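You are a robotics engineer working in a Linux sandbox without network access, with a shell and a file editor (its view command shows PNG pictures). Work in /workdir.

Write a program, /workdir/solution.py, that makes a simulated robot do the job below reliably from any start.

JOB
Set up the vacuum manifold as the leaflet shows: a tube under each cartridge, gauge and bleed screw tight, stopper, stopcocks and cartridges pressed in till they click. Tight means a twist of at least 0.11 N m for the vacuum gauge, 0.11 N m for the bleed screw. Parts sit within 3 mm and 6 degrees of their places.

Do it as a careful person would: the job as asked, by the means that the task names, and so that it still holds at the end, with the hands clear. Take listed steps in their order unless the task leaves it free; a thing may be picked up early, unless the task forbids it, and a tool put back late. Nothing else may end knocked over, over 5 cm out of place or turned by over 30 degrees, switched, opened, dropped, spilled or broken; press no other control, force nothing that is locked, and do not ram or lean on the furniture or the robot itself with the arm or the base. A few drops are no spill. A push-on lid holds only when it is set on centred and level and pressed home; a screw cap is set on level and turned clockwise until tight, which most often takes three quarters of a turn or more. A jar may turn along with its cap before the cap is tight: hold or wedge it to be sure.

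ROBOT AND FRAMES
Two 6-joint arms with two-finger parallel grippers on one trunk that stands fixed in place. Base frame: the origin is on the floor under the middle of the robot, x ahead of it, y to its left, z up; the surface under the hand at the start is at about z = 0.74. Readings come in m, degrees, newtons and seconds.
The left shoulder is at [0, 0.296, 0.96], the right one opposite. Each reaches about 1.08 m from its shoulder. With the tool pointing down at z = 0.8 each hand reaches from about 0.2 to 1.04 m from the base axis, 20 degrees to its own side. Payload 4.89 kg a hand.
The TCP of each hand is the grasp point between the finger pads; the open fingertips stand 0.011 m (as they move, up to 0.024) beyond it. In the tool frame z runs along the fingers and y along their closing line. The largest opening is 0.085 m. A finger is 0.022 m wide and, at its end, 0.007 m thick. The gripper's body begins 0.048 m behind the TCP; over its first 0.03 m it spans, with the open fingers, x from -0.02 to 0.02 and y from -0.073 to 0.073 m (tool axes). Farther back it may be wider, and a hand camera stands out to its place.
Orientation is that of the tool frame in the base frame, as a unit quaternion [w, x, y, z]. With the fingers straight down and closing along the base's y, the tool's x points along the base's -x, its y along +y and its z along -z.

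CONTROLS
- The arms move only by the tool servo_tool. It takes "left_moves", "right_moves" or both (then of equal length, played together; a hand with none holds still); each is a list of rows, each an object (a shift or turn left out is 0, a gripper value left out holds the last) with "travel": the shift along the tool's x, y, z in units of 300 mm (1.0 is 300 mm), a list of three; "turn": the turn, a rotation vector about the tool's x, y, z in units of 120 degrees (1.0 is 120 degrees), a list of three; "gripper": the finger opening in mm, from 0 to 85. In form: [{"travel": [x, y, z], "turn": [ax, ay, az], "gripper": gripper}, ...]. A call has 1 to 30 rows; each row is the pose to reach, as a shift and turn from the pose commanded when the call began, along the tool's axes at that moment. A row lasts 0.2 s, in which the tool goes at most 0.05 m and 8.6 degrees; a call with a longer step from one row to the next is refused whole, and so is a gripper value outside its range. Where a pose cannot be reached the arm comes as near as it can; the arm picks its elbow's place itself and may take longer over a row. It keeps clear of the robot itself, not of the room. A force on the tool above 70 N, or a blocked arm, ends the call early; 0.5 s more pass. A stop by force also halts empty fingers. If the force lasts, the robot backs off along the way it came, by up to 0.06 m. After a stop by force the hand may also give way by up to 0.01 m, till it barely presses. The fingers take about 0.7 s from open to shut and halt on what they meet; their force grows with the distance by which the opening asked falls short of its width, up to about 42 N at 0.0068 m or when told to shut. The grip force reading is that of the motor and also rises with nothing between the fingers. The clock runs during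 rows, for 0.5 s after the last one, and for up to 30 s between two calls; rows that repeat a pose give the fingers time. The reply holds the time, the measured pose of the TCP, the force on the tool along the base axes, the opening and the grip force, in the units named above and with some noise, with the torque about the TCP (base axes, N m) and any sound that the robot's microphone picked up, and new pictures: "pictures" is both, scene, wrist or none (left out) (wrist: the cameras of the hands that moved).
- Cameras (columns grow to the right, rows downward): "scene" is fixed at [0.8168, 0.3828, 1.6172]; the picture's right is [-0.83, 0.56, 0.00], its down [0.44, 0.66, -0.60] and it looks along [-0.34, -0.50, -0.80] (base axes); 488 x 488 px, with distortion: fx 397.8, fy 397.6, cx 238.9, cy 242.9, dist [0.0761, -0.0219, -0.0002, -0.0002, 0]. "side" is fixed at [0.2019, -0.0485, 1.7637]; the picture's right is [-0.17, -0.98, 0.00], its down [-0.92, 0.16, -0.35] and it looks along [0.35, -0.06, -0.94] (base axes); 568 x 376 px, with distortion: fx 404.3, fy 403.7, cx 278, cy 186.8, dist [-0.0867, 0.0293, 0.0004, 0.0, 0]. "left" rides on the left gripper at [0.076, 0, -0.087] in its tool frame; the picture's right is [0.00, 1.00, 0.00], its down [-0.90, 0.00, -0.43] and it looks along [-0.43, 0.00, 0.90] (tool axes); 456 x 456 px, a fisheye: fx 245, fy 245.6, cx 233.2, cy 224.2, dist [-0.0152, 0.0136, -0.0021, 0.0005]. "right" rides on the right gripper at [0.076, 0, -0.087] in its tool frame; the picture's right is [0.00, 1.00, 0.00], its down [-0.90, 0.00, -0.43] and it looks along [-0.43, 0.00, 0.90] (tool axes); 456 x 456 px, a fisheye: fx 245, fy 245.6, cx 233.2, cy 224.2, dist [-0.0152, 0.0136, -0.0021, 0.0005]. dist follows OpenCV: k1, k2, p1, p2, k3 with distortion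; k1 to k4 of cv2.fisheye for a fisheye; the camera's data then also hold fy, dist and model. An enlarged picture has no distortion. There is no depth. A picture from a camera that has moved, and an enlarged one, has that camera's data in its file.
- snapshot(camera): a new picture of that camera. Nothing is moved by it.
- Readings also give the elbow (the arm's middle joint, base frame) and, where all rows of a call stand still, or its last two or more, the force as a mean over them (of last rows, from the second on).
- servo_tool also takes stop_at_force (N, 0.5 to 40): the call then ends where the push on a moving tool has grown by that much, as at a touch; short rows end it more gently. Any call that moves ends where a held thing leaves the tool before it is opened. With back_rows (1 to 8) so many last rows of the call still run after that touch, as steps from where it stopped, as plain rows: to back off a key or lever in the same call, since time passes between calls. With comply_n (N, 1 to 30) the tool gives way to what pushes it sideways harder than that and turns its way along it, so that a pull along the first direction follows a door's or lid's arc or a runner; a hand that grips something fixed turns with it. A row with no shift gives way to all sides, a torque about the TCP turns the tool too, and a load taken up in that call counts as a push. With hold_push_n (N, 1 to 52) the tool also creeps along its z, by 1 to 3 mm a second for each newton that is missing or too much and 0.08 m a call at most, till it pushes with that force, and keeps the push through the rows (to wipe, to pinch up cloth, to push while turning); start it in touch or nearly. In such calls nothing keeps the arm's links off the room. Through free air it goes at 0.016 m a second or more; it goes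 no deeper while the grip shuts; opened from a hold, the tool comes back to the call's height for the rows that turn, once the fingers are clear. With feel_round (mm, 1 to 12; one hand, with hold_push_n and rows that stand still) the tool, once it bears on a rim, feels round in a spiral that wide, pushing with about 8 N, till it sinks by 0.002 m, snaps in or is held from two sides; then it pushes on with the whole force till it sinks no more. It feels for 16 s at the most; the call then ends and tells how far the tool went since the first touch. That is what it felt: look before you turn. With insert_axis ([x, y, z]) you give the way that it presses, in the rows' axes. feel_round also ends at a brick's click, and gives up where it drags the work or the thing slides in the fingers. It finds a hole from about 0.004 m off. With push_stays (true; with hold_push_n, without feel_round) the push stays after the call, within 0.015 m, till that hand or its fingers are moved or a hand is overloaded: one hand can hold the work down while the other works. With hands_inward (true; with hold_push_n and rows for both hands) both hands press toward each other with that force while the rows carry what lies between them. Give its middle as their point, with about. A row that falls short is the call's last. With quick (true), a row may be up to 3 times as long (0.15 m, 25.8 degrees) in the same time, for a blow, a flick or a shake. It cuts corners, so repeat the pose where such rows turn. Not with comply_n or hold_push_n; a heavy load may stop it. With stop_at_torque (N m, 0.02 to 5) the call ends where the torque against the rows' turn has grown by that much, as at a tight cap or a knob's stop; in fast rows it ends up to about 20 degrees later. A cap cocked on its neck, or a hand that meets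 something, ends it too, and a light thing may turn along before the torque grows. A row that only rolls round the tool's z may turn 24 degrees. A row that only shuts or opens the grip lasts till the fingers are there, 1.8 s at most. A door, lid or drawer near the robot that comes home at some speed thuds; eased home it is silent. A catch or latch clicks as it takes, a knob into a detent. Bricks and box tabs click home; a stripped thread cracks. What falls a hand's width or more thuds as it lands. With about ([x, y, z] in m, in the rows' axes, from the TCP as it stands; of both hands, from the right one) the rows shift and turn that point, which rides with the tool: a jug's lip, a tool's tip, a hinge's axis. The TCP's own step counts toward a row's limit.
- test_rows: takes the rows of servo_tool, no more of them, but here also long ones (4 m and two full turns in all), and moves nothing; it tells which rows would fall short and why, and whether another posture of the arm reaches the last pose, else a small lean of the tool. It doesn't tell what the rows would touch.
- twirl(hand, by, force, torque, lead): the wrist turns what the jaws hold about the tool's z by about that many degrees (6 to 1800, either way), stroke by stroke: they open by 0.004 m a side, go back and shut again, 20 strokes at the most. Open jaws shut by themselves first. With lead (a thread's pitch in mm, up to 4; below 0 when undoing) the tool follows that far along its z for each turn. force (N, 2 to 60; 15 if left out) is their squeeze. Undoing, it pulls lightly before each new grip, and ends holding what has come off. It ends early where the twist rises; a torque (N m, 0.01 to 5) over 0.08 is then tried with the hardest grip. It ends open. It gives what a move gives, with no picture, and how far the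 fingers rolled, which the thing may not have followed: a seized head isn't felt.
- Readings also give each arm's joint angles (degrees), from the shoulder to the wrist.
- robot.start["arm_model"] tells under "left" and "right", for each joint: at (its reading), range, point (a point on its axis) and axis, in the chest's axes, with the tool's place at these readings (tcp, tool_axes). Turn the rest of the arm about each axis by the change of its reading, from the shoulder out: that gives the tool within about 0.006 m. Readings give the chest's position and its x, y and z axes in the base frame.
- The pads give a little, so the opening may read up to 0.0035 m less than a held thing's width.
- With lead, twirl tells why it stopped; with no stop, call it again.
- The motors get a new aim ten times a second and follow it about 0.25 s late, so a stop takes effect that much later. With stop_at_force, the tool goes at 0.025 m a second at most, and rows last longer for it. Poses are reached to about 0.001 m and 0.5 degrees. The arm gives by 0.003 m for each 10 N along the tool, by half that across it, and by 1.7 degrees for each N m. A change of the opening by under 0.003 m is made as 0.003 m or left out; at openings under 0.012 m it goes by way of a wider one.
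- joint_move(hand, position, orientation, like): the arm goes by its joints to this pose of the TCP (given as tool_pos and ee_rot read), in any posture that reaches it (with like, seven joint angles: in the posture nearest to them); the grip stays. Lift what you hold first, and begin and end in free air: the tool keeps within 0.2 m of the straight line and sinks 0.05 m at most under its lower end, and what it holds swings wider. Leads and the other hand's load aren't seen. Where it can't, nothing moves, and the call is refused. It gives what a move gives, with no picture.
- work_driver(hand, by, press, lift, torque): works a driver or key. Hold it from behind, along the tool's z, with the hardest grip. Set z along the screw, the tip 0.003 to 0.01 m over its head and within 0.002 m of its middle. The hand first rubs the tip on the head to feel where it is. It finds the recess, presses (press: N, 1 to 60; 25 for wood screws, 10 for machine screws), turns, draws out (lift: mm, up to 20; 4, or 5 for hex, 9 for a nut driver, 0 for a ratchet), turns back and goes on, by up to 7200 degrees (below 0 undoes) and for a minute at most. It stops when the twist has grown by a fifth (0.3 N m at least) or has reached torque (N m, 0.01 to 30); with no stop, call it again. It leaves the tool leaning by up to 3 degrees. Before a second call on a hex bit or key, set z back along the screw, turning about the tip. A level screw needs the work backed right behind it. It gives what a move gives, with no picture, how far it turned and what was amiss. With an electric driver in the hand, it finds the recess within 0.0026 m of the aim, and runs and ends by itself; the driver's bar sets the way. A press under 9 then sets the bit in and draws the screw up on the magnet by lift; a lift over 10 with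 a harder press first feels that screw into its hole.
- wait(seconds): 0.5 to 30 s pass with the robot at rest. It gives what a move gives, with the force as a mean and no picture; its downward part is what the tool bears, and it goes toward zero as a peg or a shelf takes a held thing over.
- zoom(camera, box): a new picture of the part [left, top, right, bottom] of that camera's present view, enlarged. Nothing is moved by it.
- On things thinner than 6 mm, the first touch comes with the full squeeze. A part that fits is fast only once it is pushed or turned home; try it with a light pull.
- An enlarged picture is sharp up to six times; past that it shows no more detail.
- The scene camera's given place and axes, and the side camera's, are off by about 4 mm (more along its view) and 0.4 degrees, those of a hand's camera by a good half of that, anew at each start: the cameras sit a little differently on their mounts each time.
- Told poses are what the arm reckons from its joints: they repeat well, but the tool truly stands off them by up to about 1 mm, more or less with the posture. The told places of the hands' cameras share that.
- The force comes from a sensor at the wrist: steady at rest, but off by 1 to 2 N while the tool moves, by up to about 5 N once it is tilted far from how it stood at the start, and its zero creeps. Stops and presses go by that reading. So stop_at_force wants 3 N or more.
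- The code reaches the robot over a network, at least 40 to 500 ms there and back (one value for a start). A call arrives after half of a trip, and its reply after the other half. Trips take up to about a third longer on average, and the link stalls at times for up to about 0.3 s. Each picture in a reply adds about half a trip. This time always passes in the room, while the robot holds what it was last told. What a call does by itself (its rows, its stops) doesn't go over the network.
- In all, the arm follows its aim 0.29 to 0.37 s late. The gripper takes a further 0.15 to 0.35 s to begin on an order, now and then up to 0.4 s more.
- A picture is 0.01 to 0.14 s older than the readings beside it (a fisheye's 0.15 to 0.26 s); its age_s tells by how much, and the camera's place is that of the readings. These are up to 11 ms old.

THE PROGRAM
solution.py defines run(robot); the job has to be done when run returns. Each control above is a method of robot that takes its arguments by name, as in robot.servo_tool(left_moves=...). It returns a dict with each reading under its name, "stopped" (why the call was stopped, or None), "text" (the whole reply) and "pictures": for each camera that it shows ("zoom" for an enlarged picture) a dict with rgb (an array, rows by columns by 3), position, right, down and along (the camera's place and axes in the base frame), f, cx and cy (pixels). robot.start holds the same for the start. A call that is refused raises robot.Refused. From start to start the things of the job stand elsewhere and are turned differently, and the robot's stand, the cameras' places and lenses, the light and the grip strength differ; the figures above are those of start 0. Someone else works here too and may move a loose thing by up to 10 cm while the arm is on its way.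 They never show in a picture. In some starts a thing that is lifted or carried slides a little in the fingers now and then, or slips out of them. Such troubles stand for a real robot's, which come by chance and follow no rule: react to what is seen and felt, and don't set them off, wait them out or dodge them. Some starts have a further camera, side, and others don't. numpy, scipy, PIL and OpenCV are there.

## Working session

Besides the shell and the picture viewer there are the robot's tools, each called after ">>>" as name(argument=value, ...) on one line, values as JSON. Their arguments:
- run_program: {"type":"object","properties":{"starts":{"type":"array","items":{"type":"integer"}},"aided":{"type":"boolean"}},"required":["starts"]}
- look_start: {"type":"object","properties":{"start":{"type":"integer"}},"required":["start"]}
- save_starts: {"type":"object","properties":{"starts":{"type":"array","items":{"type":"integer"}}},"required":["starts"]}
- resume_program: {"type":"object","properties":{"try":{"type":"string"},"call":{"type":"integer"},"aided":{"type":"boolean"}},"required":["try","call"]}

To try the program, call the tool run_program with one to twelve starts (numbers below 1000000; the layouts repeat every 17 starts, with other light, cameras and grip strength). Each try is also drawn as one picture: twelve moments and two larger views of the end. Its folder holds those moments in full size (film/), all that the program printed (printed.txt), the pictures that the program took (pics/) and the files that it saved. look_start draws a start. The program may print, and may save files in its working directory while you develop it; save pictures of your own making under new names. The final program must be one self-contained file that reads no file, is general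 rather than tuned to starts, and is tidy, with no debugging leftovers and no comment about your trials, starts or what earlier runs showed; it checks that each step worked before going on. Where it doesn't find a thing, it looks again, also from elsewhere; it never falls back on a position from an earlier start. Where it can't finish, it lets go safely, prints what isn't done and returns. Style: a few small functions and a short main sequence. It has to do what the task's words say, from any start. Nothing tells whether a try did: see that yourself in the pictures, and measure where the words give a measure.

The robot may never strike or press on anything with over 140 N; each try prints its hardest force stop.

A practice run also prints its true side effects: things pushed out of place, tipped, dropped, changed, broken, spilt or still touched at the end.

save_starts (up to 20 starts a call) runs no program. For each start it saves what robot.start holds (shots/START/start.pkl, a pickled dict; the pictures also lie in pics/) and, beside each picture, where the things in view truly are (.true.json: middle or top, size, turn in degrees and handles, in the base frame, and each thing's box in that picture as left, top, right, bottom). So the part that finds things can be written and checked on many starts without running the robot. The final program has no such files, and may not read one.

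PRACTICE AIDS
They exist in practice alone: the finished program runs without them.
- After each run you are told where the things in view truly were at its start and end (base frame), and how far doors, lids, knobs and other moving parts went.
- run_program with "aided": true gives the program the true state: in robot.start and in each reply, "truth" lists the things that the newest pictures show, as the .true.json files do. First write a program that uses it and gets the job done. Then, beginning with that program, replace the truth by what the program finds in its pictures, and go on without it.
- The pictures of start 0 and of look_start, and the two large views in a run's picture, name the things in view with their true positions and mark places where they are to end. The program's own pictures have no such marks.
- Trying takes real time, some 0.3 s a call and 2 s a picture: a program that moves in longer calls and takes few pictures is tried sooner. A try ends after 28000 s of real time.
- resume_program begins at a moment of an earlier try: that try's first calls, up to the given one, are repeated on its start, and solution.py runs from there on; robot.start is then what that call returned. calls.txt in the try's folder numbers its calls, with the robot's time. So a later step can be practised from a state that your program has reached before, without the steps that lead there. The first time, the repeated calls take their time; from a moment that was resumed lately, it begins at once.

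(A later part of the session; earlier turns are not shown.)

View /workdir/v/a.png

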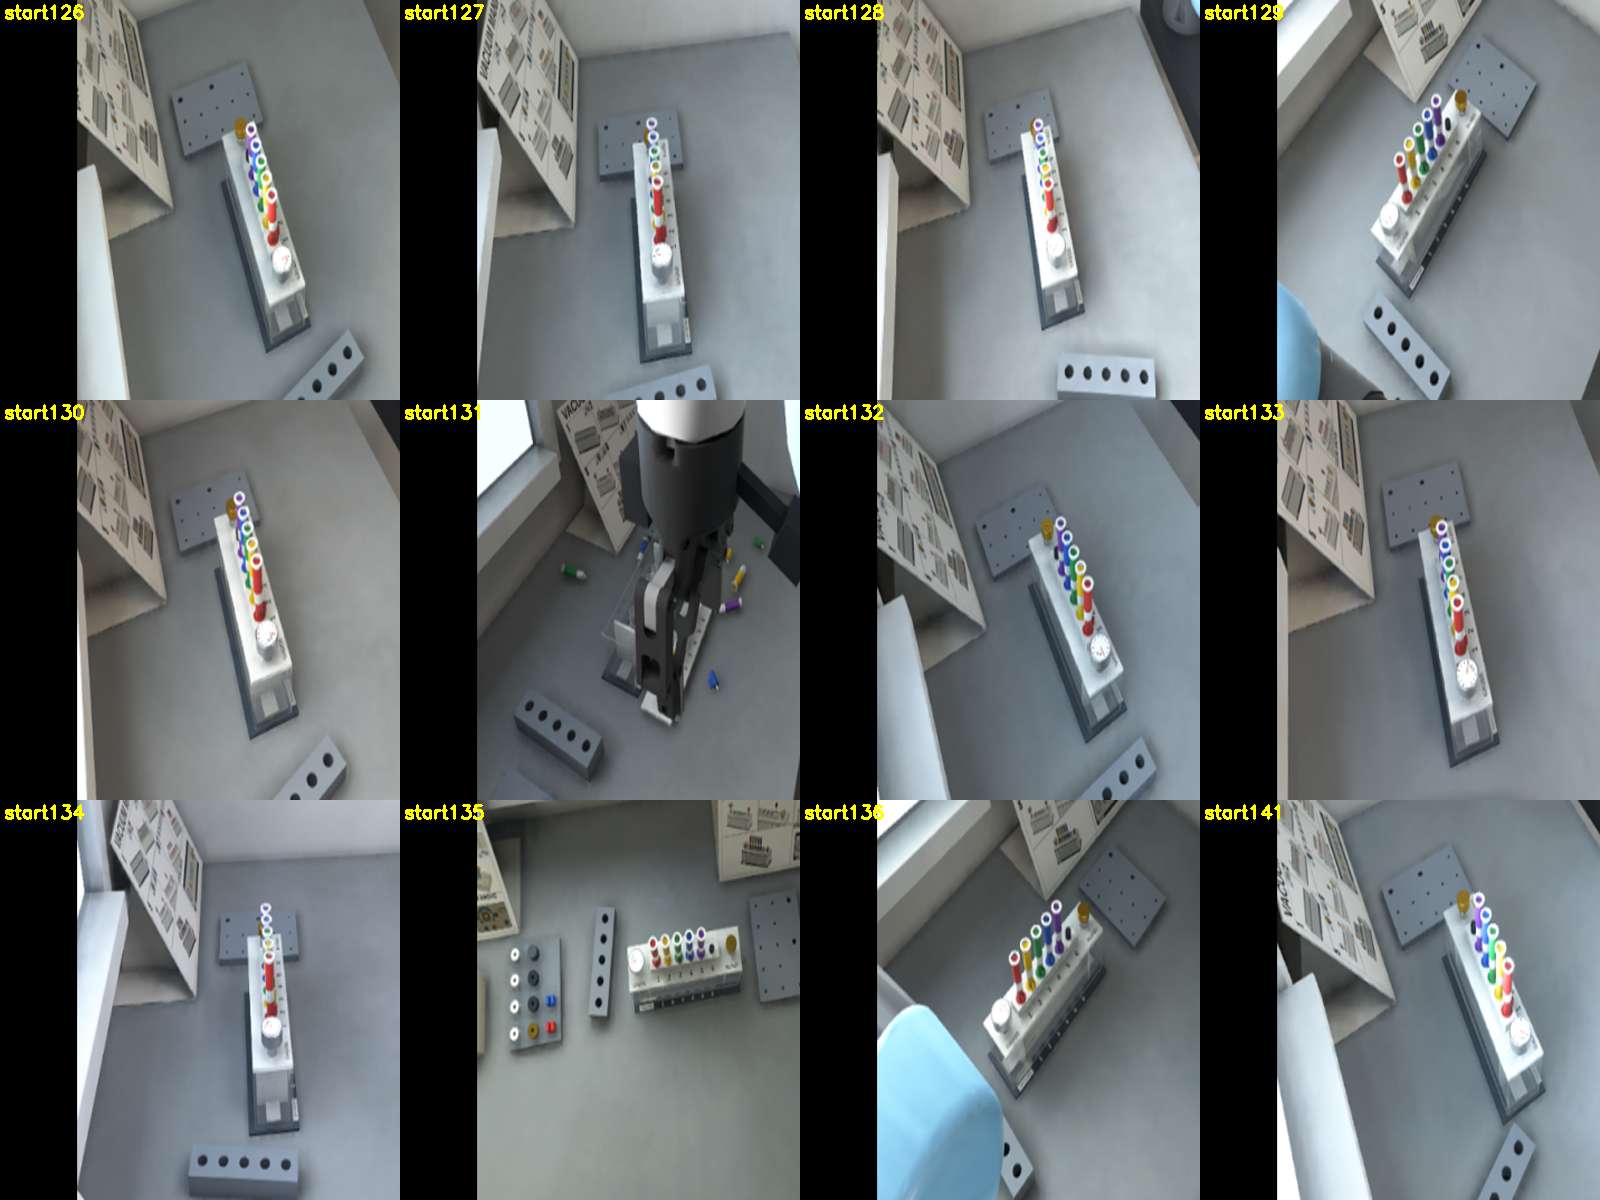

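```bash
cd /workdir; cat src/f_bench.py src/g_plan.py
```

```text
# ---------------------------------------------------------------- the bench


class Bench:
    """The two hands and what is known of the things round them.

    at holds the poses of the things that are found and not in a hand, lost the last poses of those
    that are missing. doubts are places where a part seemed to be but was not, misses are the
    tool's poses in grasps that failed, and shoves the places that parts were pushed toward.
    """

    def __init__(self, robot):
        self.at, self.lost, self.seated = {}, {}, []
        self.doubts, self.misses, self.shoves = [], [], []
        self.in_stand = list(TUBES)
        self.room = [box((200, 1500), (-900, 900), (0, 950))]
        self.hands = left, right = Hand(robot, "left", self.lost), Hand(robot, "right", self.lost)
        left.other, right.other = right, left

    def solids(self, without=None, level=TABLE):
        things = [placed(thing.solids, frame) for thing, frame in self.at.items() if thing is not without]
        return [box((100, 1500), (-900, 1500), (0, level)), *self.room, *itertools.chain(*things)]

    def hiders(self, things):
        return [solid for thing in things if thing in self.at for solid in placed(thing.opaque, self.at[thing])]

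    def fixed(self):
        """The solids that are not to be pushed."""
        things = [thing for thing in self.at if thing not in FITTINGS or thing in self.seated]
        return self.room + [solid for thing in things for solid in placed(thing.solids, self.at[thing])]

    def seat_of(self, thing):
        return self.at[thing.seat.carrier] @ thing.seat.pose

    def update(self, thing, frame):
        """Notes a thing's pose. What is assembled moves as one, and the stand carries its tubes."""
        group = [TANK, *self.seated]
        if thing in group and thing in self.at:
            change = frame @ inv(self.at[thing])
            self.at.update({member: change @ self.at[member] for member in group})
        if thing is STAND:
            self.at.update({tube: frame @ shift(x, 0, 4) for tube, x in zip(self.in_stand[::-1], TUBE_SEATS[::-1])})
        self.at[thing] = frame

    def forget(self, thing, doubt):
        self.lost[thing] = self.at.pop(thing)
        self.doubts.append((thing, middle_of(thing, self.lost[thing]), doubt))

    def misses_near(self, thing):
        return sum(norm(miss[:3, 3] - middle_of(thing, self.at[thing])) < 60 for miss in self.misses)

    def park(self, hand):
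        if apart(hand.tool, hand.park) > 5:
            hand.travel(hand.park, self.solids())

    def go(self, hand, goal, gap=None):
        """Takes a hand to the goal, with the other one out of the way."""
        self.park(hand.other)
        hand.travel(goal, self.solids(), gap)

    def face(self, point, direction, distance):
        """Takes a hand's camera to where it sees a point from about this direction. Gives that hand, if any."""
        options = []
        for hand, spin, lean in itertools.product(self.hands, range(-150, 181, 30), (0, 0.25, 0.55)):
            along = unit(np.add(direction, lean * unit((point - hand.chain.base) * (1, 1, 0))))
            tool = (frame_along(along, -X, point) @ turn(Z, spin) @ shift(z=-distance) @ turn(Y, 4)
                    @ shift(*-CAMERA[:3, 3]))
            options.append((effort(hand, tool) + 120 * lean + 200 * bool(hand.thing), hand, tool))
        near = {hand: self.solids() + hand.other.body(hand.other.park) for hand in self.hands}
        for _, hand, tool in sorted(options, key=lambda option: option[0]):
            if hand.arm_fits(tool, near[hand]) and hand.room_along([hand.chain.joints(tool)], near[hand], 85) > 20:
                self.go(hand, tool, None if hand.thing else 85)
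                return hand
        return None

    def survey(self, focus, near=False):
        """Yields pictures of the table: from above, nearest to the focus first, then from the sides."""
        middle = self.at[PLATE][:3, 3] if PLATE in self.at else np.array([730, -330, TABLE])
        rows = (-90, 110, 310, 500) if PLATE in self.at else (0, 200)
        shots = [(focus, -Z, 300, 370)] * near
        for columns, direction in (((-150, 100), -Z), ((-300, -30, 230), (0.2, 0.3, -1)),
                                   ((-150, 100), (0.4, -0.3, -1))):
            places = sorted((middle + (x, y, 0) for x in columns for y in rows), key=lambda place: norm(place - focus))
            shots += [(place, direction, 400, 470) for place in places]
        for place, direction, distance, width in shots:
            hand = self.face(place, direction, distance)
            if hand:
                yield hand.look(place, width)


def effort(hand, tool):
    """A cost for how far a pose is from the hand's present one and from its own side."""
    return 0.15 * angle_between(hand.tool, tool) + 0.03 * apart(hand.tool, tool) + 0.05 * apart(hand.park, tool)


def below(point):
    return np.array([point[0], point[1], TABLE])


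def calibrate(bench):
    """Finds how each camera sits on its mount from the look of its own finger pads."""
    for hand in bench.hands:
        hand.travel(hand.park, bench.solids(), gap=50)
        hand.stay(3)
        view = hand.look(spot(hand.tool, z=5), 80)
        view.hand_solids = []
        fits = [fit([view], Pads(), hand.tool @ shift(*guess), (9, 9, 9, 0, 0, 0), (4, 3, 2, 1.2, 0.8, 0.5, 0.4))
                for guess in itertools.product((0, -4, 4), (0, -4, 4), (0, -6, 6))]
        frame, score = max(fits, key=lambda item: item[1])
        if score > 0.45:
            hand.eye = spot(inv(frame), *view.eye)
        note('mount', hand.eye, float(score))  # DEV


def find_fixtures(bench, wanted, focus, near=False):
    """Looks over the table until all these large things are found."""
    wanted = list(wanted)
    for count, view in enumerate(bench.survey(focus, near)):
        for fixture in list(wanted):
            model = tube_stand(len(bench.in_stand)) if fixture is STAND else fixture
            score, frame = sight_fixture(view, model, bench.at[fixture][2, 3] if fixture in bench.seated else TABLE)
            if score < model.sure + 0.15 and fixture in bench.lost and count < 5:
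                score, frame = max((score, frame), sight_fallen(view, model, bench.lost[fixture]), key=lambda s: s[0])
            note('sight', fixture.name, float(score), frame is not None and brief(frame))  # DEV
            if score > model.sure:
                wanted.remove(fixture)
                bench.update(fixture, frame)
        if not wanted:
            return
    raise Trouble(f"the {wanted[0].name} was not found")


def leads(bench, view, parts):
    """Yields which part a patch in a picture may be, with a picture of it and a point that it rests near."""
    fixed = [thing for thing in bench.at if thing not in parts]
    ground = [box((0, 2000), (-2000, 2000), (0, TABLE)), *bench.room, *bench.hiders(fixed)]
    known = bench.hiders(thing for thing in fixed if isinstance(thing, Part))
    known += [solid for fixture, marks in LOOKALIKES.items() if fixture in bench.at
              for solid in placed(marks, bench.at[fixture])]

    def likely(point, height):
        return not (WORKTOP.distance(point - bench.at[PLATE][:3, 3]) > 0 or clearance([point], known) < 3
                    or clearance([point], bench.room) < 3 and point[2] > TABLE + height
                    or view.covered(point[None], view.hand_solids)[0])

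    for paint in (*HUES, "white"):
        suspects = [part for part in parts if paint in part.paints and (paint != "white" or part in (GAUGE, *TUBES))]
        for point in blobs(view, paint, ground) if suspects else ():
            yield from ((part, view, point) for part in suspects if likely(point, 40 if paint in HUES else 12))
    if STOPPER in parts:
        for point in [point for point in dark_spots(view, ground, known) if likely(point, 12)][:4]:
            yield STOPPER, view.hand.look(point, 70), point


def sightings(bench, view, parts):
    """The small parts that a picture seems to show, each as score, part and pose.

    What is seen at a slant counts less, as does a tube seen from its end, which any white patch resembles.
    """
    found, taken = [], []
    for part, picture, point in leads(bench, view, parts):
        score, frame = sight_part(picture, part, point)
        if score > 0:
            score -= sum(doubt for other, place, doubt in bench.doubts
                         if other is part and norm(middle_of(part, frame) - place) < 12)
            ray = unit(point - view.eye)
            end_on = part in TUBES and abs(frame[:3, 2] @ ray) > 0.9
            found.append((score - 0.25 * (1 + ray[2] + end_on), part, frame))
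    for score, part, frame in sorted(found, key=lambda item: -item[0]):
        if clearance([middle_of(part, frame)], taken) > 5:
            taken += placed(part.solids, frame)
            note('  sight', part.name, float(score), brief(frame))  # DEV
            yield score, part, frame


def find_parts(bench, wanted, focus, near=False):
    """Looks over the table until these small parts are surely found, or for a while if the first one is."""
    held = [hand.thing for hand in bench.hands]
    parts = [part for part in dict.fromkeys([*wanted, *FITTINGS]) if part not in bench.seated + held]
    best = {part: 0.66 if part in bench.at else 0.52 for part in parts}
    for count, view in enumerate(bench.survey(focus, near), 1):
        sought = [part for part in parts if part is not STOPPER or part in wanted and best[part] <= 0.66]
        for score, part, frame in list(sightings(bench, view, sought)):
            if score > best[part]:
                best[part], bench.at[part] = score, frame
        if all(best[part] >= 0.66 for part in wanted) or count >= 6 and wanted[0] in bench.at:
            return
    raise Trouble(f"the {wanted[0].name} was not found")


def find(bench, thing):
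    """Finds a thing that is missing. A part that fell right over a hole is looked for in that first."""
    last = bench.at.get(thing, bench.lost.get(thing, bench.at[PLATE]))
    if isinstance(thing, Fixture):
        return find_fixtures(bench, [thing], below(middle_of(thing, last)), near=True)
    if thing in bench.in_stand and sum(other is thing for other, _, _ in bench.doubts) < 3:
        return find_fixtures(bench, [STAND], bench.at[STAND][:3, 3], near=True)
    holes = [bench.seat_of(thing)] + [bench.at[STAND] @ shift(x, 0, 4) for x in TUBE_SEATS if thing in TUBES]
    for hole in holes:
        if norm((last - hole)[:2, 3]) < 10 and last[2, 3] > hole[2, 3] + 1:
            bench.at[thing] = pose(last[:3, :3], hole[:3, 3])
            return None
    return find_parts(bench, [thing], below(middle_of(thing, last)), near=last is not bench.at[PLATE])


def find_everything(bench):
    find_fixtures(bench, [PLATE], np.array([830, -400, TABLE]))
    bench.room = surroundings(bench.at[PLATE])
    find_fixtures(bench, [PLATE], bench.at[PLATE][:3, 3], near=True)
    plate = bench.at[PLATE]
    bench.room = surroundings(plate)
    find_fixtures(bench, [TANK, RACK, LID, STAND], plate[:3, 3] + (0, 330, 0))
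    find_fixtures(bench, [STAND], bench.at[STAND][:3, 3], near=True)
    find_parts(bench, FITTINGS, plate[:3, 3])
# ---------------------------------------------------------------- choosing grasps

HOVER = 45
POKES = from_above((0, 0, 0), 0, 0) + from_above((0, 0, 0), 0, 0, leans=(20, 40), aside=11)


@functools.cache
def grasps_across(part, low, high, width):
    """Grasps on a stretch of a part that come from its +x side, square or at a slant."""
    pad = np.array([(x, 0, z) for x in range(-11, 12) for z in range(-37, 1)])
    girth = max(section[0] for section in part.sections) + 1.5
    free_from = max(spot(grasp.pose, z=fingertip(grasp.width))[2] for grasp in part.tops) - 1
    grasps = []
    for lean, depth in itertools.product(range(-90, 91, 15), (3, 4.5, 5.5, 7, 11, 15)):
        slant = turn(Y, lean - 90)
        across, _, along = apply(slant, pad).T
        sink = -depth - across.min()
        beside, on_axis = along[np.abs(across + sink) < girth], along[np.abs(across + sink + 2.2) < 0.7]
        for offset in np.linspace(high - beside.max(), low + 1 - beside.min(), 2 if lean or high - low < 10 else 5):
            contact = min(high, on_axis.max() + offset) - max(low, on_axis.min() + offset)
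            if contact > 4.5:
                grasps.append(Grasp(shift(sink, 0, offset) @ slant @ shift(z=-fingertip(width)), width, width + 10,
                                    40 / contact + 30 / min(depth, 8) + 30 / width,
                                    "pass" if beside.max() + offset < free_from else "shift"))
    return grasps


def grasps_by_ends(part):
    return [Grasp(shift(-depth, aside, part.length / 2) @ turn(Y, -90) @ turn(Z, 90) @ shift(z=-fingertip(part.length)),
                  part.length, min(85, part.length + 11), 10 + abs(aside) + 30 / depth, "shift")
            for depth in (3, 5, 7) for aside in (0, -4, 4, -7.5, 7.5)]


def grasps_over_fin(part):
    """Grasps across body and fin of a stopcock that rests on both."""
    square = [grasp for high in (22, 28, 31) for grasp in grasps_across(part, high - 15, high, 20)
              if grasp.pose[0, 2] < -0.99 and spot(grasp.pose, z=fingertip(20))[0] < -5]
    return [grasp._replace(pose=turn(Z, roll * side) @ shift(y=-3.4 * side) @ grasp.pose, cost=grasp.cost + 40)
            for side in (1, -1) for roll in (110, 118, 102) for grasp in square]


def all_grasps(thing, frame):
    """The grasps on a thing that come from above as it lies."""
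    grasps = list(thing.tops)
    if isinstance(thing, Part):
        up = np.degrees(np.arctan2(frame[2, 1], frame[2, 0]))
        rolls = ROUND[::2] if abs(frame[2, 2]) > 0.7 else (0, -12, 12, -25, 25, -40, 40)
        sides = [grasp for hold in thing.holds for grasp in grasps_across(thing, *hold)] + grasps_by_ends(thing)
        spins = [turn(Z, up + roll) for roll in rolls]
        sides = [grasp._replace(pose=spin @ grasp.pose) for spin in spins for grasp in sides]
        sides += grasps_over_fin(thing) if thing.fin else []
        grasps += [grasp._replace(pose=grasp.pose @ flip) for flip in (np.eye(4), turn(Z, 180)) for grasp in sides]
    return [grasp for grasp in grasps if frame[2, :3] @ grasp.pose[:3, 2] < -0.6]


def grasp_room(thing, frame, grasp, solids):
    """The clearance of the fingers from other things as they come and shut; below 0 if they don't get there."""
    tool, own = frame @ grasp.pose, placed(thing.solids, frame)
    least = gripper_room(tool, grasp.opening, solids)
    if least < 0 or gripper_room(tool, grasp.width + 1, own) < 0.2:
        return -1
    for back in (0, 8, 18, 30):
        if gripper_room(tool @ shift(z=-back), grasp.opening, own) < 1:
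            return -1
        least = min(least, gripper_room(tool @ shift(z=-back), grasp.opening, solids))
    return least


def upright_over(part, frame, tool):
    """The pose nearest to the tool's in which the fingers point straight down round a part's top."""
    return frame_along(-Z, tool[:3, 0], spot(frame @ part.tops[0].pose))


def placement(bench, hand, thing, held, opening):
    """The best pose of the tool with the thing in its seat, or None. The camera looks along the row."""
    seat, solids = bench.seat_of(thing), bench.solids(without=thing)
    toward = bench.at[thing.seat.carrier][:3, 0] * (-1 if thing is BLEED else 1)
    tools = [seat @ turn(Z, yaw) @ inv(held) for yaw in thing.seat.yaws]
    tools.sort(key=lambda tool: angle_between(tool, hand.park) + 400 * norm(tool[:3, 0] - toward))
    for margin, tool in itertools.product((2.5, 0.5), tools):
        poses = [tool, shift(z=thing.seat.rise + 20) @ tool] + [upright_over(thing, seat, tool)] * (thing in SCREWS)
        if all(hand.arm_fits(step, solids) for step in poses) and gripper_room(tool, opening, solids) > margin:
            return tool
    return None


def meeting(bench, giver, part, held, width, margin=1):
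    """A grasp for the other hand and a pose of the part at which that can take it over, or None."""
    taker, giving, solids = giver.other, inv(held), bench.solids(without=part)
    fingers = placed(gripper(round(width)) + gripper(round(width + 10))[:4], giving)
    toward, tank = bench.at[part.seat.carrier][:3, 0], bench.at[TANK][:3, 3]
    options = []
    for grasp in part.tops:
        seated = bench.seat_of(part) @ grasp.pose
        options.append((grasp.cost + 25 * abs(grasp.pose[:3, 1] @ giving[:3, 1])
                        - (10 * seated[:3, 0] @ toward if part.fin else 0), grasp))
    for _, grasp in sorted(options, key=lambda option: option[0]):
        if (min(gripper_room(grasp.pose, gap, fingers) for gap in (grasp.width, grasp.opening)) < margin
                or gripper_room(grasp.pose, grasp.width + 1, part.solids) < 0.2
                or placement(bench, taker, part, inv(grasp.pose), grasp.opening) is None):
            continue
        facing = (giving[:3, 2] - grasp.pose[:3, 2]) * giver.chain.side
        upright = inv(frame_along(facing, giving[:3, 2] + grasp.pose[:3, 2], part.middle))
        for height, ahead, roll, swing in itertools.product(
                (100, 150, 220), (-170, -230), (0, 25, -25, 60, -60, 90, -90, 180), (0, 25, -25)):
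            place = np.array([tank[0] + ahead, -40, TABLE + height])
            frame = shift(*place) @ turn(Z, swing) @ turn(Y, -roll) @ frame_along(Y, -Z) @ upright
            give, take = frame @ giving, frame @ grasp.pose
            ends = [(giver, give), (giver, give @ shift(z=-HOVER)), (taker, take), (taker, take @ shift(z=-2 * HOVER))]
            if (all(hand.chain.reaches(tool) for hand, tool in ends)
                    and all(hand.arm_fits(tool, solids) and gripper_room(tool, 40, solids) > 20 for hand, tool in ends)
                    and taker.arm_fits(take, giver.body(give))):
                return grasp, frame
    return None


def choose_grasp(bench, thing):
    """The hand and the grasp that suit a thing best as it lies, if any."""
    frame = bench.at[thing]
    lowest = lowest_of(thing, frame)
    level = lowest if isinstance(thing, Part) and abs(lowest - TABLE) < 4 else TABLE
    solids = bench.solids(without=thing, level=level - 0.5)
    table, others = solids[:1], solids[1:]
    options = []
    for grasp in all_grasps(thing, frame):
        tool = frame @ grasp.pose
        if apply(tool, skin(gripper(round(grasp.width, 1))[:4]))[:, 2].min() > level + 0.8:
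            missed = sum(apart(tool, miss) < 10 and angle_between(tool, miss) < 12 for miss in bench.misses)
            cost = grasp.cost + 0.5 * (180 - tilt_of(tool)) + 30 * missed + 25 * tool[0, 0] * (thing is RACK)
            options += [(cost + effort(hand, tool), hand, grasp) for hand in bench.hands if hand.chain.reaches(tool)]
    options.sort(key=lambda option: option[0])
    near = {hand: solids + hand.other.body(hand.other.park) for hand in bench.hands}

    @functools.cache
    def room(index, opening):
        _, hand, grasp = options[index]
        tool, grasp = frame @ grasp.pose, grasp._replace(opening=opening)
        if not all(hand.arm_fits(tool @ shift(z=-back), near[hand]) for back in (0, HOVER)):
            return -1
        least = grasp_room(thing, frame, grasp, others) if gripper_room(tool, opening, table) > 1 else -1
        hover = hand.chain.joints(tool @ shift(z=-HOVER))
        return least if least > 0 and hand.room_along([hover], bench.solids(), opening + 10) > 2 else -1

    for use, margin, narrower in (("seat", 2.5, 0), ("seat", 1, 0), ("pass", 2.5, 0), ("pass", 1.2, 0),
                                  ("shift", 2.5, 0), ("shift", 1.2, 0), ("shift", 1.2, 4.5)):
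        for index, (_, hand, grasp) in enumerate(options):
            if use not in (grasp.use, "shift") or room(index, grasp.opening - narrower) < margin:
                continue
            if (use == "seat" and placement(bench, hand, thing, inv(grasp.pose), grasp.opening) is not None
                    or use == "pass" and meeting(bench, hand, thing, inv(grasp.pose), grasp.width) or use == "shift"):
                note('plan', thing.name, hand.name, use, 'w', grasp.width, 'less', narrower, 'room', float(room(index, grasp.opening - narrower)), brief(frame @ grasp.pose))  # DEV
                return hand, grasp._replace(use=use, opening=grasp.opening - narrower)
    return None, None


def choose_neighbour(bench, part):
    """A loose part right beside this one that can be taken away, if any."""
    points = apply(bench.at[part], skin(part.solids))
    distances = {other: clearance(points, bench.hiders([other])) for other in FITTINGS
                 if other in bench.at and other is not part and other not in bench.seated}
    return next((other for other in sorted(distances, key=distances.get)
                 if distances[other] < 22 and bench.misses_near(other) <= 2 and choose_grasp(bench, other)[0]), None)


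def freeing_moves(bench, part):
    """Moves along the table that take a part away from its neighbours, best first."""
    points = apply(bench.at[part], skin(part.solids))
    things = bench.solids(without=part)[1 + len(bench.room):]
    fixed = bench.fixed()

    def freedom(move):
        return min(clearance(points + move, things), 22) + clearance(points + move, bench.room, reach=150) / 5

    moves = []
    for angle, length in itertools.product(range(0, 360, 15), (25, 50, 80, 110)):
        move = spot(turn(Z, angle), length)
        swept = points + np.linspace(0, move, 12)[:, None]
        if clearance(swept, fixed) > max(min(clearance(points, fixed), 0.5) - 1, -6) and freedom(move) > freedom(0) + 5:
            brush = min(clearance(swept, things), 0)
            moves.append((freedom(move) + 2 * brush - length / 10, move * min(1, 50 / length)))
    return [move for _, move in sorted(moves, key=lambda item: -item[0])
            if all(norm(middle_of(part, bench.at[part]) + move - place) > 15 for place in bench.shoves)]


def poke(bench, aim, move, points, solids, fixed):
    """A hand and its pose with the shut fingertips just behind these points, so that the move shoves them, if any."""
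    way, pads, options = unit(move), skin(gripper(0)[:2]), []
    behind = ((aim - points) @ way)[np.abs((aim - points) @ np.cross(Z, way)) < 12].max()
    for grasp in POKES:
        tip = apply(grasp.pose, pads)
        tool = shift(*aim - way * (behind + (tip[tip[:, 2] < 14] @ way).max() + 2.5)) @ grasp.pose
        if clearance(apply(tool, pads), solids) > 1.2 and gripper_room(tool, 0, solids) > 1.2:
            cost = grasp.cost + 30 * abs(tool[:3, 0] @ way)
            options += [(cost + effort(hand, tool), hand, tool) for hand in bench.hands]
    for _, hand, tool in sorted(options, key=lambda option: option[0]):
        steps = [tool @ shift(z=-HOVER)] + [shift(*move * share) @ tool for share in (0, 0.33, 0.67, 1.1)]
        if all(hand.arm_fits(step, solids) and gripper_room(step, 0, fixed) > 1.2 for step in steps):
            note('push', hand.name, brief(tool), move)  # DEV
            return hand, tool, move
    return None


def choose_push(bench, part):
    """A push that shoves a part to a freer place, if any."""
    frame, solids, fixed = bench.at[part], bench.solids(without=part), bench.fixed()
    plans = (poke(bench, middle_of(part, frame) - depth * Z, move, apply(frame, skin(part.solids)), solids, fixed)
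             for depth, move in itertools.product((3, -3.5), freeing_moves(bench, part)))
    return next(filter(None, plans), None)


def choose_tank_push(bench, part):
    """A push that slides the tank a little away from a part that lies against it, if any. It is done only once."""
    frame, walls = bench.at[TANK], np.array([143.5, 36.5])
    beside = spot(inv(frame), *middle_of(part, bench.at[part]))[:2]
    axis = np.argmax(np.abs(beside) - walls)
    way = -np.sign(beside[axis]) * frame[:3, axis]
    aim = spot(frame, z=52) - way * walls[axis]
    others = bench.room + bench.hiders(thing for thing in (PLATE, STAND, RACK, LID) if thing not in bench.seated)
    if (0 < abs(beside[axis]) - walls[axis] < 45 and clearance(apply(frame, skin(TANK.solids)) + 25 * way, others) > 0
            and all(norm(place - middle_of(TANK, frame)) > 30 for place in bench.shoves)):
        return poke(bench, aim, 25 * way, aim[None], bench.solids(), others)
    return None
```

```bash
cd /workdir; cat src/h_work.py
```

```text
# ---------------------------------------------------------------- measuring from close by

def glance(hand, thing, frame):
    width = thing.length + 50 if isinstance(thing, Part) else 150
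    return [hand.look(spot(frame, *point), width) for point in thing.glances]


def look_twice(hand, thing, frame, solids):
    """Pictures of a thing from where the hand is and, for a small part, from beside that too."""
    views = glance(hand, thing, frame)
    for aside in ((0, 50), (0, -50), (0, 30), (0, -30), (-40, 0), (30, 0)) if isinstance(thing, Part) else ():
        second = hand.aim @ shift(*aside, -15)
        if hand.arm_fits(second, solids) and gripper_room(second, hand.gap, solids) > 8:
            hand.line(second)
            return views + glance(hand, thing, frame)
    return views


def along_row(frame):
    """A large thing's pose and those one hole further either way, in which it looks much the same."""
    return [frame @ shift(x) for x in (0, -28, 28)]


def guesses(view, thing, frame):
    """Yields lists of poses to fit a loose thing from, the likely ones first; each has a slack and a bonus."""
    if isinstance(thing, Fixture):
        askew = [(frame, ANY_WAY, 0)] if tilt_of(frame) > 0.1 else []
        yield [(guess, UPRIGHT, 0.05) for guess in along_row(frame)] + askew
    elif thing in TUBES and tilt_of(frame) < 10:
        yield [(frame, (3, 3, 1, 1, 1, 0), 0)]
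    else:
        lowest = lowest_of(thing, frame)
        _, fresh = sight_part(view, thing, view.on_level(view.project(middle_of(thing, frame)), lowest)[0])
        fresh = frame if fresh is None else fresh
        yield [(guess, *leeway) for guess in (frame, fresh) for leeway in ((ANY_WAY, 0), (UPRIGHT, 0.03))]
        pixel, level = view.project(middle_of(thing, fresh)), TABLE if lowest < TABLE + 8 else lowest
        resting = [spin @ shift(*-thing.middle) for spin, at_rest in attitudes(thing) if at_rest]
        yield [(shift(z=STEM[2]) @ frame, ANY_WAY, 0)] + [
            (shift(*view.on_level(pixel, level - lowest_of(thing, rest))[0]) @ rest, RESTING, 0)
            for rest in resting]


def credit(views, thing, frame, score, hiders):
    """The score of a fit, less where it puts a tube on a coloured thing, or a fitting out of sight or in the table."""
    if thing in TUBES:
        axis = apply(frame, np.outer(range(5, 75, 5), Z))[None]
        return score * (1 - np.mean([view.sample(sum(view.paints[hue] for hue in HUES), axis) for view in views]))
    if thing not in FITTINGS:
        return score
    seen = np.concatenate([view.sees(apply(frame, thing.edges(view, frame)[:, :3]), hiders) for view in views])
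    return score * min(1, seen.mean() / 0.7) - 0.04 * max(0, TABLE - 1.2 - lowest_of(thing, frame))


def measure(bench, hand, thing):
    """Measures a loose thing from close by. If it is not there, it is forgotten."""
    views = look_twice(hand, thing, bench.at[thing], bench.solids())
    hiders = bench.hiders(other for other in (PLATE, STAND, RACK, LID) if isinstance(thing, Part))
    fits = []
    for tries in guesses(views[0], thing, bench.at[thing]):
        for guess, slack, bonus in tries:
            frame, score = fit(views, thing, guess, slack, hiders=hiders, axes=shift(*middle_of(thing, guess)))
            fits.append((frame, credit(views, thing, frame, score, hiders), bonus))
        frame, score, _ = max(fits, key=lambda item: item[1] + item[2])
        if score > thing.sure + 0.07:
            break
    note('measure', thing.name, float(score), len(fits), brief(frame), 'was', brief(bench.at[thing]))  # DEV
    show(views, thing, frame)  # DEV
    if score < thing.sure:
        bench.forget(thing, max(0.05, 0.3 - 0.6 * score))
        raise Trouble(f"the {thing.name} is not where it was")
    bench.at[thing] = frame


def fit_held(views, hand, slack, hiders=(), lead=0.07):
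    """Fits what a hand holds, which may have slid, spun or swung about the pads. Gives the score.

    The slack counts along the closing line, across that and along the thing's z. A pose beyond
    the slack needs a score that is better by the lead.
    """
    thing, frame = hand.thing, hand.tool @ hand.held
    pivot = spot(hand.tool, z=fingertip(hand.gap) - 8)
    if isinstance(thing, Part):
        pivot = spot(frame, z=np.clip(spot(inv(frame), *pivot)[2], 4, thing.length - 4))
    axes = frame_along(frame[:3, 2], hand.tool[:3, 1], pivot)
    fits = [fit(views, thing, frame, slack, (2.5, 1.5, 0.8, 0.5), hiders, axes)]
    spins, wider = (0, -18, 18) if thing in STOPCOCKS else (0,), np.maximum(slack, (0, 0, 4, 12, 1, 1))
    for swing, slide, spin in itertools.product(range(-36, 37, 12), (0, -4, 4, -9), spins):
        moved = axes @ turn(X, swing) @ flat(0, 0, slide, spin)
        rival, score = fit(views, thing, moved @ inv(axes) @ frame, wider, hiders=hiders, axes=moved)
        fits.append((rival, score - lead - 0.002 * angle_between(rival, frame)))
    best, score = max(fits, key=lambda item: item[1])
    note('held' if hand is views[0].hand else 'offered', thing.name, float(fits[0][1]), float(score), delta(axes, frame, best), 'gap', float(hand.gap))  # DEV
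    show(views, thing, best)  # DEV
    if score > 0.33:
        hand.held = inv(hand.tool) @ best
        if tilt_of(inv(frame) @ best) > 9:
            raise Trouble(f"the {thing.name} has swung in the fingers")
    return score


def check_fin(views, hand, hiders):
    """Checks to which side the fin of a held stopcock points: it was out of sight if the stopcock lay on it."""
    frame = hand.tool @ hand.held
    fits = [fit(views, hand.thing, frame @ turn(Z, spin), (2, 2, 2, 3, 3, 15), hiders=hiders)
            for spin in range(0, 360, 30)]
    best, score = max(fits, key=lambda item: item[1])
    note('fin', hand.thing.name, float(fits[0][1]), float(score), delta(frame, frame, best))  # DEV
    if score > fits[0][1] + 0.05 and angle_between(best, frame) > 20:
        hand.held = inv(hand.tool) @ best
        raise Trouble(f"the {hand.thing.name} has its fin to another side")


def measure_carrier(bench, hand, carrier):
    """Measures the tank, rack or lid from where the hand is, and finds it anew if it has been moved."""
    frame, model = bench.at[carrier], TANK_NEAR if carrier is TANK else carrier
    views = glance(hand, carrier, frame)
    hiders = placed(hand.load, hand.tool) + bench.hiders(thing for thing in bench.seated if isinstance(thing, Part))

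    def fitted(guess):
        return fit(views, model, guess, (9, 9, 0.7, 0, 0, 20), (6, 4, 2.5, 1.5, 0.8, 0.5), hiders)

    nearby = itertools.product((0, 3, -3), (0, 1, -1)) if carrier is TANK else [(0, 0)]
    frame, score = max((fitted(frame @ flat(0, y, 0, yaw)) for y, yaw in nearby), key=lambda item: item[1])
    rival = max(fitted(guess)[1] for guess in along_row(frame)[1:])
    note('carrier', carrier.name, float(score), brief(frame), delta(frame, bench.at[carrier], frame), 'rival', float(rival))  # DEV
    show(views, carrier, frame)  # DEV
    if score < max(model.sure, rival - 0.05):
        find_fixtures(bench, [LID if carrier is LID else TANK], frame[:3, 3], near=True)
        raise Trouble(f"the {carrier.name} is not where it was")
    bench.update(carrier, frame)


# ---------------------------------------------------------------- taking, passing and laying down

def approach(bench, hand, hover, grasp):
    """Takes a hand to where a grasp sets out. If it does not get there, the grasp counts as missed."""
    try:
        bench.go(hand, hover, grasp.opening + 10)
    except Trouble:
        bench.misses.append(hover @ shift(z=HOVER))
        raise


def close_on(bench, hand, thing, frame, grasp):
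    """Brings the open fingers round a thing and shuts them."""
    goal = frame @ grasp.pose
    hand.line(goal @ shift(z=-HOVER), gap=grasp.opening)
    hand.line(goal @ shift(z=-8), step=5, rest=0, stop_at_force=8)
    if apart(hand.tool, goal) < 11:
        hand.line(goal, step=2, stop_at_force=6)
    if apart(hand.tool, goal) < 2.5 and max(grasp.width - 4, 0.3) < hand.grip(0) < grasp.width + 2.5:
        hand.thing, hand.grasp, hand.held, hand.tries = thing, grasp, inv(hand.tool) @ frame, 0
        return
    bench.misses.append(goal)
    hand.grip(grasp.opening)
    hand.line(goal @ shift(z=-HOVER))
    raise Trouble(f"the fingers did not close on the {thing.name}")


def let_go(hand):
    hand.thing = None
    hand.grip(hand.grasp.opening)
    hand.line(hand.aim @ shift(z=-65), step=14)


def push(bench, thing, hand, tool, move):
    """Shoves a thing along the table with the shut fingertips."""
    bench.shoves.append(middle_of(thing, bench.at[thing]) + move)
    bench.go(hand, tool @ shift(z=-HOVER), 0)
    if not hand.line(tool, step=3, stop_at_force=5)["stopped"]:
        hand.line(shift(*move * 1.1) @ tool, step=4, stop_at_force=36 if thing is TANK else 7)
    bench.update(thing, shift(*(hand.tool - tool)[:2, 3]) @ bench.at[thing])
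    hand.line(hand.aim @ shift(z=-HOVER), step=10)
    bench.misses.clear()


def make_room(bench, part):
    """Frees a part that is hemmed in. Gives what to take next: a loose neighbour, the part after a push, or None."""
    if neighbour := choose_neighbour(bench, part):
        return neighbour
    if plan := choose_push(bench, part):
        push(bench, part, *plan)
        bench.lost[part] = bench.at.pop(part)
        find(bench, part)
    elif plan := choose_tank_push(bench, part):
        push(bench, TANK, *plan)
    return part if plan else None


def take(bench, thing):
    """Finds a thing, measures it from where the fingers set out and grips it or what is in its way. Gives the hand."""
    if thing not in bench.at or thing in FITTINGS and bench.misses_near(thing):
        find(bench, thing)
    looker = looked = None
    for count in range(8):
        hand, grasp = choose_grasp(bench, thing)
        hemmed_in = (not hand or bench.misses_near(thing) > 2) and looker and isinstance(thing, Part)
        if hemmed_in and (freed := make_room(bench, thing)):
            thing, looker = freed, None
        elif not hand and looker:
            break
        elif not hand:
            looker = bench.face(middle_of(thing, bench.at[thing]), -Z, 170 if isinstance(thing, Part) else 230)
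            if not looker:
                bench.forget(thing, 0.2)
                break
            looked = looker.tool
            measure(bench, looker, thing)
        else:
            hover = bench.at[thing] @ grasp.pose @ shift(z=-HOVER)
            there = hand is looker and apart(hover, looked) < 15 and angle_between(hover, looked) < 20
            if not there:
                approach(bench, hand, hover, grasp)
            if there or hand is looker and count > 3:
                close_on(bench, hand, thing, bench.at[thing], grasp)
                del bench.at[thing]
                bench.in_stand = [tube for tube in bench.in_stand if tube is not thing]
                return hand
            measure(bench, hand, thing)
            looker, looked = hand, hover
    raise Trouble(f"no grasp reaches the {thing.name}")


def lift(hand):
    hand.line(shift(z=45 if hand.thing in TUBES else 14) @ hand.aim, step=6, rest=0)
    hand.line(hand.aim @ shift(z=-HOVER), step=15)


def hand_over(bench, giver):
    """Passes a part to the other hand, which takes it from its top end. Gives that hand."""
    part, taker = giver.thing, giver.other
    plan = meeting(bench, giver, part, giver.held, giver.grasp.width, 0.1)
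    if not plan:
        set_down(bench, giver)
        raise Trouble(f"the {part.name} can't be passed as it is held")
    grasp, frame = plan
    if apart(giver.tool @ giver.held, frame) > 3:
        bench.go(giver, frame @ inv(giver.held))
    taker.travel(frame @ grasp.pose @ shift(z=-max(HOVER, part.length - 15)), bench.solids(), grasp.opening + 10)
    fingers = placed(gripper(round(giver.gap)), giver.tool)
    views = look_twice(taker, part, frame, bench.solids() + fingers)
    if fit_held(views, giver, (3, 3, 3, 2.5, 0.8, 12 * bool(part.fin)), fingers) < part.sure - 0.08:
        raise Trouble(f"the {part.name} is not seen in the other hand")
    if part.fin:
        check_fin(views, giver, fingers)
    close_on(bench, taker, part, giver.tool @ giver.held, grasp)
    let_go(giver)
    return taker


def set_down(bench, hand):
    """Lays what the hand holds on a free part of the table, if it can be where both hands reach well."""
    thing, solids = hand.thing, bench.solids()
    now, points = hand.tool @ hand.held, skin(thing.solids)
    lying = isinstance(thing, Part) and abs(now[2, 2]) < 0.9
    axis = now[:3, 2] * (1, 1, 0) if lying else Z * (1 if isinstance(thing, Fixture) else now[2, 2])
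    level = frame_along(axis, now[:3, 0]) @ shift(*-thing.middle)
    level = shift(z=TABLE - lowest_of(thing, level)) @ level
    places = [bench.at[PLATE][:3, 3] * (1, 1, 0) + (x, y, 0) for x in range(-250, 150, 40) for y in range(0, 500, 40)]
    places.sort(key=lambda place: abs(place[1] + 40) + abs(place[0] - 470) / 2)
    for margin, place, yaw in itertools.product((45, 20, 8), places, (0, 45, -45, 90, -90, 135, -135)):
        frame = shift(*place) @ turn(Z, yaw) @ level
        goal = frame @ inv(hand.held)
        if (clearance(apply(frame, points), solids[1:]) > margin and hand.arm_fits(goal, solids)
                and gripper_room(goal, hand.grasp.opening, solids[1:]) > margin / 2):
            bench.go(hand, shift(z=40) @ goal)
            hand.line(shift(z=-3) @ goal, step=2, stop_at_force=4)
            bench.at[thing] = frame
            return let_go(hand)
    raise Trouble(f"there is no room to lay the {thing.name} down")


# ---------------------------------------------------------------- seating

PROBES = [(0, 0), (2, 0), (-2, 0), (0, 2), (0, -2), (2, 2), (-2, -2), (2, -2), (-2, 2)]


def carry_to_seat(bench, hand):
    """Carries a thing over its seat and measures both. Gives the tool's pose with the thing seated."""
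    thing, carrier, up = hand.thing, hand.thing.seat.carrier, shift(z=hand.thing.seat.rise)
    goal = placement(bench, hand, thing, hand.held, hand.grasp.opening)
    if goal is None:
        set_down(bench, hand)
        raise Trouble(f"the {thing.name} can't be seated as it is held")
    yaw = inv(bench.seat_of(thing)) @ goal @ hand.held
    if carrier is TANK:
        eye = spot(inv(bench.at[TANK]) @ up @ goal @ CAMERA)
        bench.go(hand, shift(*bench.at[TANK][:3, 1] * ((-76 if thing is RACK else -160) - eye[1]) + 15 * Z) @ up @ goal)
        measure_carrier(bench, hand, carrier)
        hand.line(up @ bench.seat_of(thing) @ yaw @ inv(hand.held))
    else:
        bench.go(hand, up @ goal)
        measure_carrier(bench, hand, carrier)
    slack = (0.3, 0.2 if isinstance(thing, Part) else 1, 3, 0.3, 0.5, 10 if thing in STOPCOCKS else 0.5)
    score = fit_held(glance(hand, thing, hand.tool @ hand.held), hand, slack, lead=0.2 if thing is STOPPER else 0.08)
    if isinstance(thing, Fixture) and score < thing.sure:
        set_down(bench, hand)
        raise Trouble(f"the {thing.name} hangs askew in the fingers")
    goal = bench.seat_of(thing) @ yaw @ inv(hand.held)
    hand.line(shift(z=-7) @ up @ goal)
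    return goal


def nearest_seat(bench, thing, frame):
    seats = [bench.seat_of(thing) @ turn(Z, yaw) for yaw in thing.seat.yaws]
    seat = min(seats, key=lambda seat: angle_between(seat, frame))
    return seat @ turn(Z, yaw_of(inv(seat) @ frame)) if thing.seat.yaws is ROUND else seat


def goal_in_place(bench, hand):
    """The tool's pose with its part seated if that already stands in its hole, else None."""
    frame = hand.tool @ hand.held
    seat = nearest_seat(bench, hand.thing, frame)
    aside, above = norm((frame - seat)[:2, 3]), (frame - seat)[2, 3]
    depth = 14 if hand.thing in SCREWS else 7
    if isinstance(hand.thing, Part) and aside < 5 and abs(above) < depth and tilt_of(frame) < 10:
        return shift(*(frame - seat)[:2, 3]) @ seat @ inv(hand.held)
    return None


def height_over(hand, goal):
    return hand.tool[2, 3] - goal[2, 3]


def touch(hand, goal, force=5):
    """Lowers what a hand holds toward the goal till it touches. Gives its height over the goal."""
    if height_over(hand, goal) > 30:
        hand.line(shift(z=8) @ goal, step=5, rest=0, stop_at_force=6)
    if height_over(hand, goal) < 30:
        hand.line(shift(z=-5) @ goal, step=1.5, stop_at_force=force)
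    note('touch', hand.thing and hand.thing.name, float(height_over(hand, goal)))  # DEV
    return height_over(hand, goal)


def give_up(hand, goal):
    hand.line(shift(z=hand.thing.seat.rise - height_over(hand, goal)) @ hand.tool, step=8)
    raise Trouble(f"the {hand.thing.name} caught on its way in")


def probe(bench, hand, goal, enters):
    """Tries whether a thing enters at the goal; where it meets a rim, it tries beside. Gives the goal as found."""
    axes = bench.at[hand.thing.seat.carrier][:3, :2]
    for count, aside in enumerate(PROBES):
        tried = shift(*axes @ aside) @ goal
        if count:
            over = shift(z=height_over(hand, goal) + 4) @ tried
            hand.servo([shift(z=4) @ hand.tool] * 3 + [over] * 3)
        if enters(hand, tried):
            return tried
    return give_up(hand, goal)


def drops_in(hand, goal):
    """Whether a thing goes down to the goal without levering the fingers apart."""
    return touch(hand, goal) < 4.5 and hand.gap < hand.grasp.width + 1.1


def sinks_in(hand, goal):
    """Whether a stem finds its hole at the goal, where it sinks under a push."""
    height = touch(hand, goal, 6)
    if height < 12:
        hand.press(18)
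        note('pressed', hand.thing.name, 18, float(height_over(hand, goal)), "snap" in hand.heard)  # DEV
    return "snap" in hand.heard or height_over(hand, goal) < max(4, min(height - 1.5, 6.5))


def feel_in(hand, goal, enough):
    """Lowers a stem or thread into the lid; if that stays over this height, it feels round. Gives its height."""
    if enough < touch(hand, goal) < 13:
        hand.press(10, feel_round=4)
        note('felt', hand.thing.name, float(height_over(hand, goal)), delta(goal, goal, hand.tool))  # DEV
    return height_over(hand, goal)


def nose_in(bench, hand, goal):
    """Feeds the rack through the tank's mouth: the far end first, swung from side to side till it is in."""
    near = spot(inv(hand.held))[0]
    side = np.sign(near)

    def dipped(height, back=0, swing=0):
        return (goal @ hand.held @ shift(near + side * back, 0, RIM - 9 + height) @ turn(Z, swing)
                @ turn(Y, -3.5 * side) @ shift(-near) @ inv(hand.held))

    hand.line(dipped(20, 3.5), rest=1)
    hand.servo([dipped(max(20 - 1.5 * row, 5), 3.5, 1.2 * np.sin(row * np.pi / 5)) for row in range(1, 31)])
    hand.line(dipped(5))
    goal = probe(bench, hand, dipped(-10), drops_in) @ inv(dipped(-10)) @ goal
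    hand.line(shift(z=RIM - 32) @ goal, step=3, rest=1)
    return goal


def release(bench, hand, goal):
    bench.at[hand.thing] = goal @ hand.held
    let_go(hand)


def check_seated(bench, hand, thing):
    """Looks how a thing sits after the hand has let it go."""
    views = glance(hand, thing, bench.at[thing])
    slack = (4, 4, 2, 2, 2, 4) if isinstance(thing, Fixture) else (1, 1, 1, 0.5, 0.5, 10)
    frame, score = fit(views, thing, bench.at[thing], slack)
    seat = nearest_seat(bench, thing, frame)
    note('seated', thing.name, float(score), delta(seat, seat, frame))  # DEV
    show(views, thing, frame)  # DEV
    bench.at[thing] = frame
    askew = angle_between(frame, seat) > 3 or thing is LID and tilt_of(frame) > 0.9
    if score < thing.sure - 0.1 or apart(frame, seat) > 7 or askew:
        raise Trouble(f"the {thing.name} does not sit right")


def set_in(bench, hand, goal):
    """Stands a tube in its hole."""
    release(bench, hand, probe(bench, hand, goal, drops_in))


def lay_in(bench, hand, goal):
    """Lays the rack into the tank or the lid onto it, and presses it down."""
    thing = hand.thing
    goal = probe(bench, hand, nose_in(bench, hand, goal) if thing is RACK else goal, drops_in)
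    hand.press(20 if thing is LID else 8)
    release(bench, hand, goal)
    check_seated(bench, hand, thing)
    frame = bench.at[thing]
    bench.at[thing] = flat(*frame[:3, 3], yaw_of(frame) + 180 * (frame[:3, 0] @ bench.at[TANK][:3, 0] < 0))


def screw_in(bench, hand, goal):
    """Sets a thread into its boss and turns it till it is tight."""
    part = hand.thing
    if feel_in(hand, goal, 7.8) > 11:
        give_up(hand, goal)
    bench.at[part], hand.thing = hand.tool @ hand.held, None
    if tilt_of(hand.tool) < 175:
        hand.grip(hand.grasp.opening)
        hand.line(upright_over(part, bench.at[part], hand.tool), step=5, stop_at_force=6)
    replies = (hand.call("twirl", hand=hand.name, by=1440, force=25, torque=TIGHT, lead=1.5) for _ in range(4))
    ending = next((reply["stopped"] for reply in replies if reply["stopped"]), "")
    note('twirled', part.name, ending[:50], float(height_over(hand, goal)))  # DEV
    let_go(hand)
    if "rose to the torque" not in ending:
        raise Trouble(f"the {part.name} is not tight")
    bench.at[part] = bench.seat_of(part)
    check_seated(bench, hand, part)


def press_top(hand, part, frame):
    """Presses a part that stands in its hole down with the shut fingertips."""
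    home = frame_along(-Z, hand.tool[:3, 0], spot(frame, z=part.length + fingertip(0)))
    hand.line(shift(z=16) @ home, gap=0)
    height = touch(hand, home)
    if -4 < height < 8:
        hand.press(35)
        height = height_over(hand, home)
    note('pressed top', part.name, float(height), "snap" in hand.heard)  # DEV
    hand.line(shift(z=50) @ home, step=10)
    if not -4 < height < 2:
        raise Trouble(f"the {part.name} did not click")


def click_in(bench, hand, goal):
    """Feeds a stem into its port and presses till it clicks: by the grip or, if that slides, on its top."""
    part, hand.heard, brought = hand.thing, "", height_over(hand, goal) > 10
    if part in CARTRIDGES:
        goal = probe(bench, hand, goal, sinks_in)
    elif feel_in(hand, goal, 4) > 5.5:
        give_up(hand, goal)
    for force in (18, 26):
        if "snap" not in hand.heard:
            hand.press(force)
            note('pressed', part.name, force, float(height_over(hand, goal)), "snap" in hand.heard)  # DEV
    if part in CARTRIDGES and brought and "snap" not in hand.heard:
        give_up(hand, goal)
    release(bench, hand, goal)
    if "snap" not in hand.heard or "pop" in hand.heard:
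        press_top(hand, part, bench.at[part])
    check_seated(bench, hand, part)


def install(bench, thing, fasten):
    """Gets one thing from wherever it is into its seat, or to where it can be taken better."""
    hand, goal = next((hand for hand in bench.hands if hand.thing), None), None
    if not hand:
        hand = take(bench, thing)
        goal = goal_in_place(bench, hand) if hand.thing is thing else None
        if goal is None:
            lift(hand)
        else:
            hand.line(shift(z=height_over(hand, goal)) @ goal)
    hand.tries += 1
    if goal is None:
        if hand.thing is not thing or hand.grasp.use == "shift" or hand.tries > 3:
            set_down(bench, hand)
            return
        hand = hand_over(bench, hand) if hand.grasp.use == "pass" else hand
        goal = carry_to_seat(bench, hand)
    fasten(bench, hand, goal)
    bench.seated.append(thing)
    if isinstance(thing, Part):
        bench.at[thing] = bench.seat_of(thing)
```

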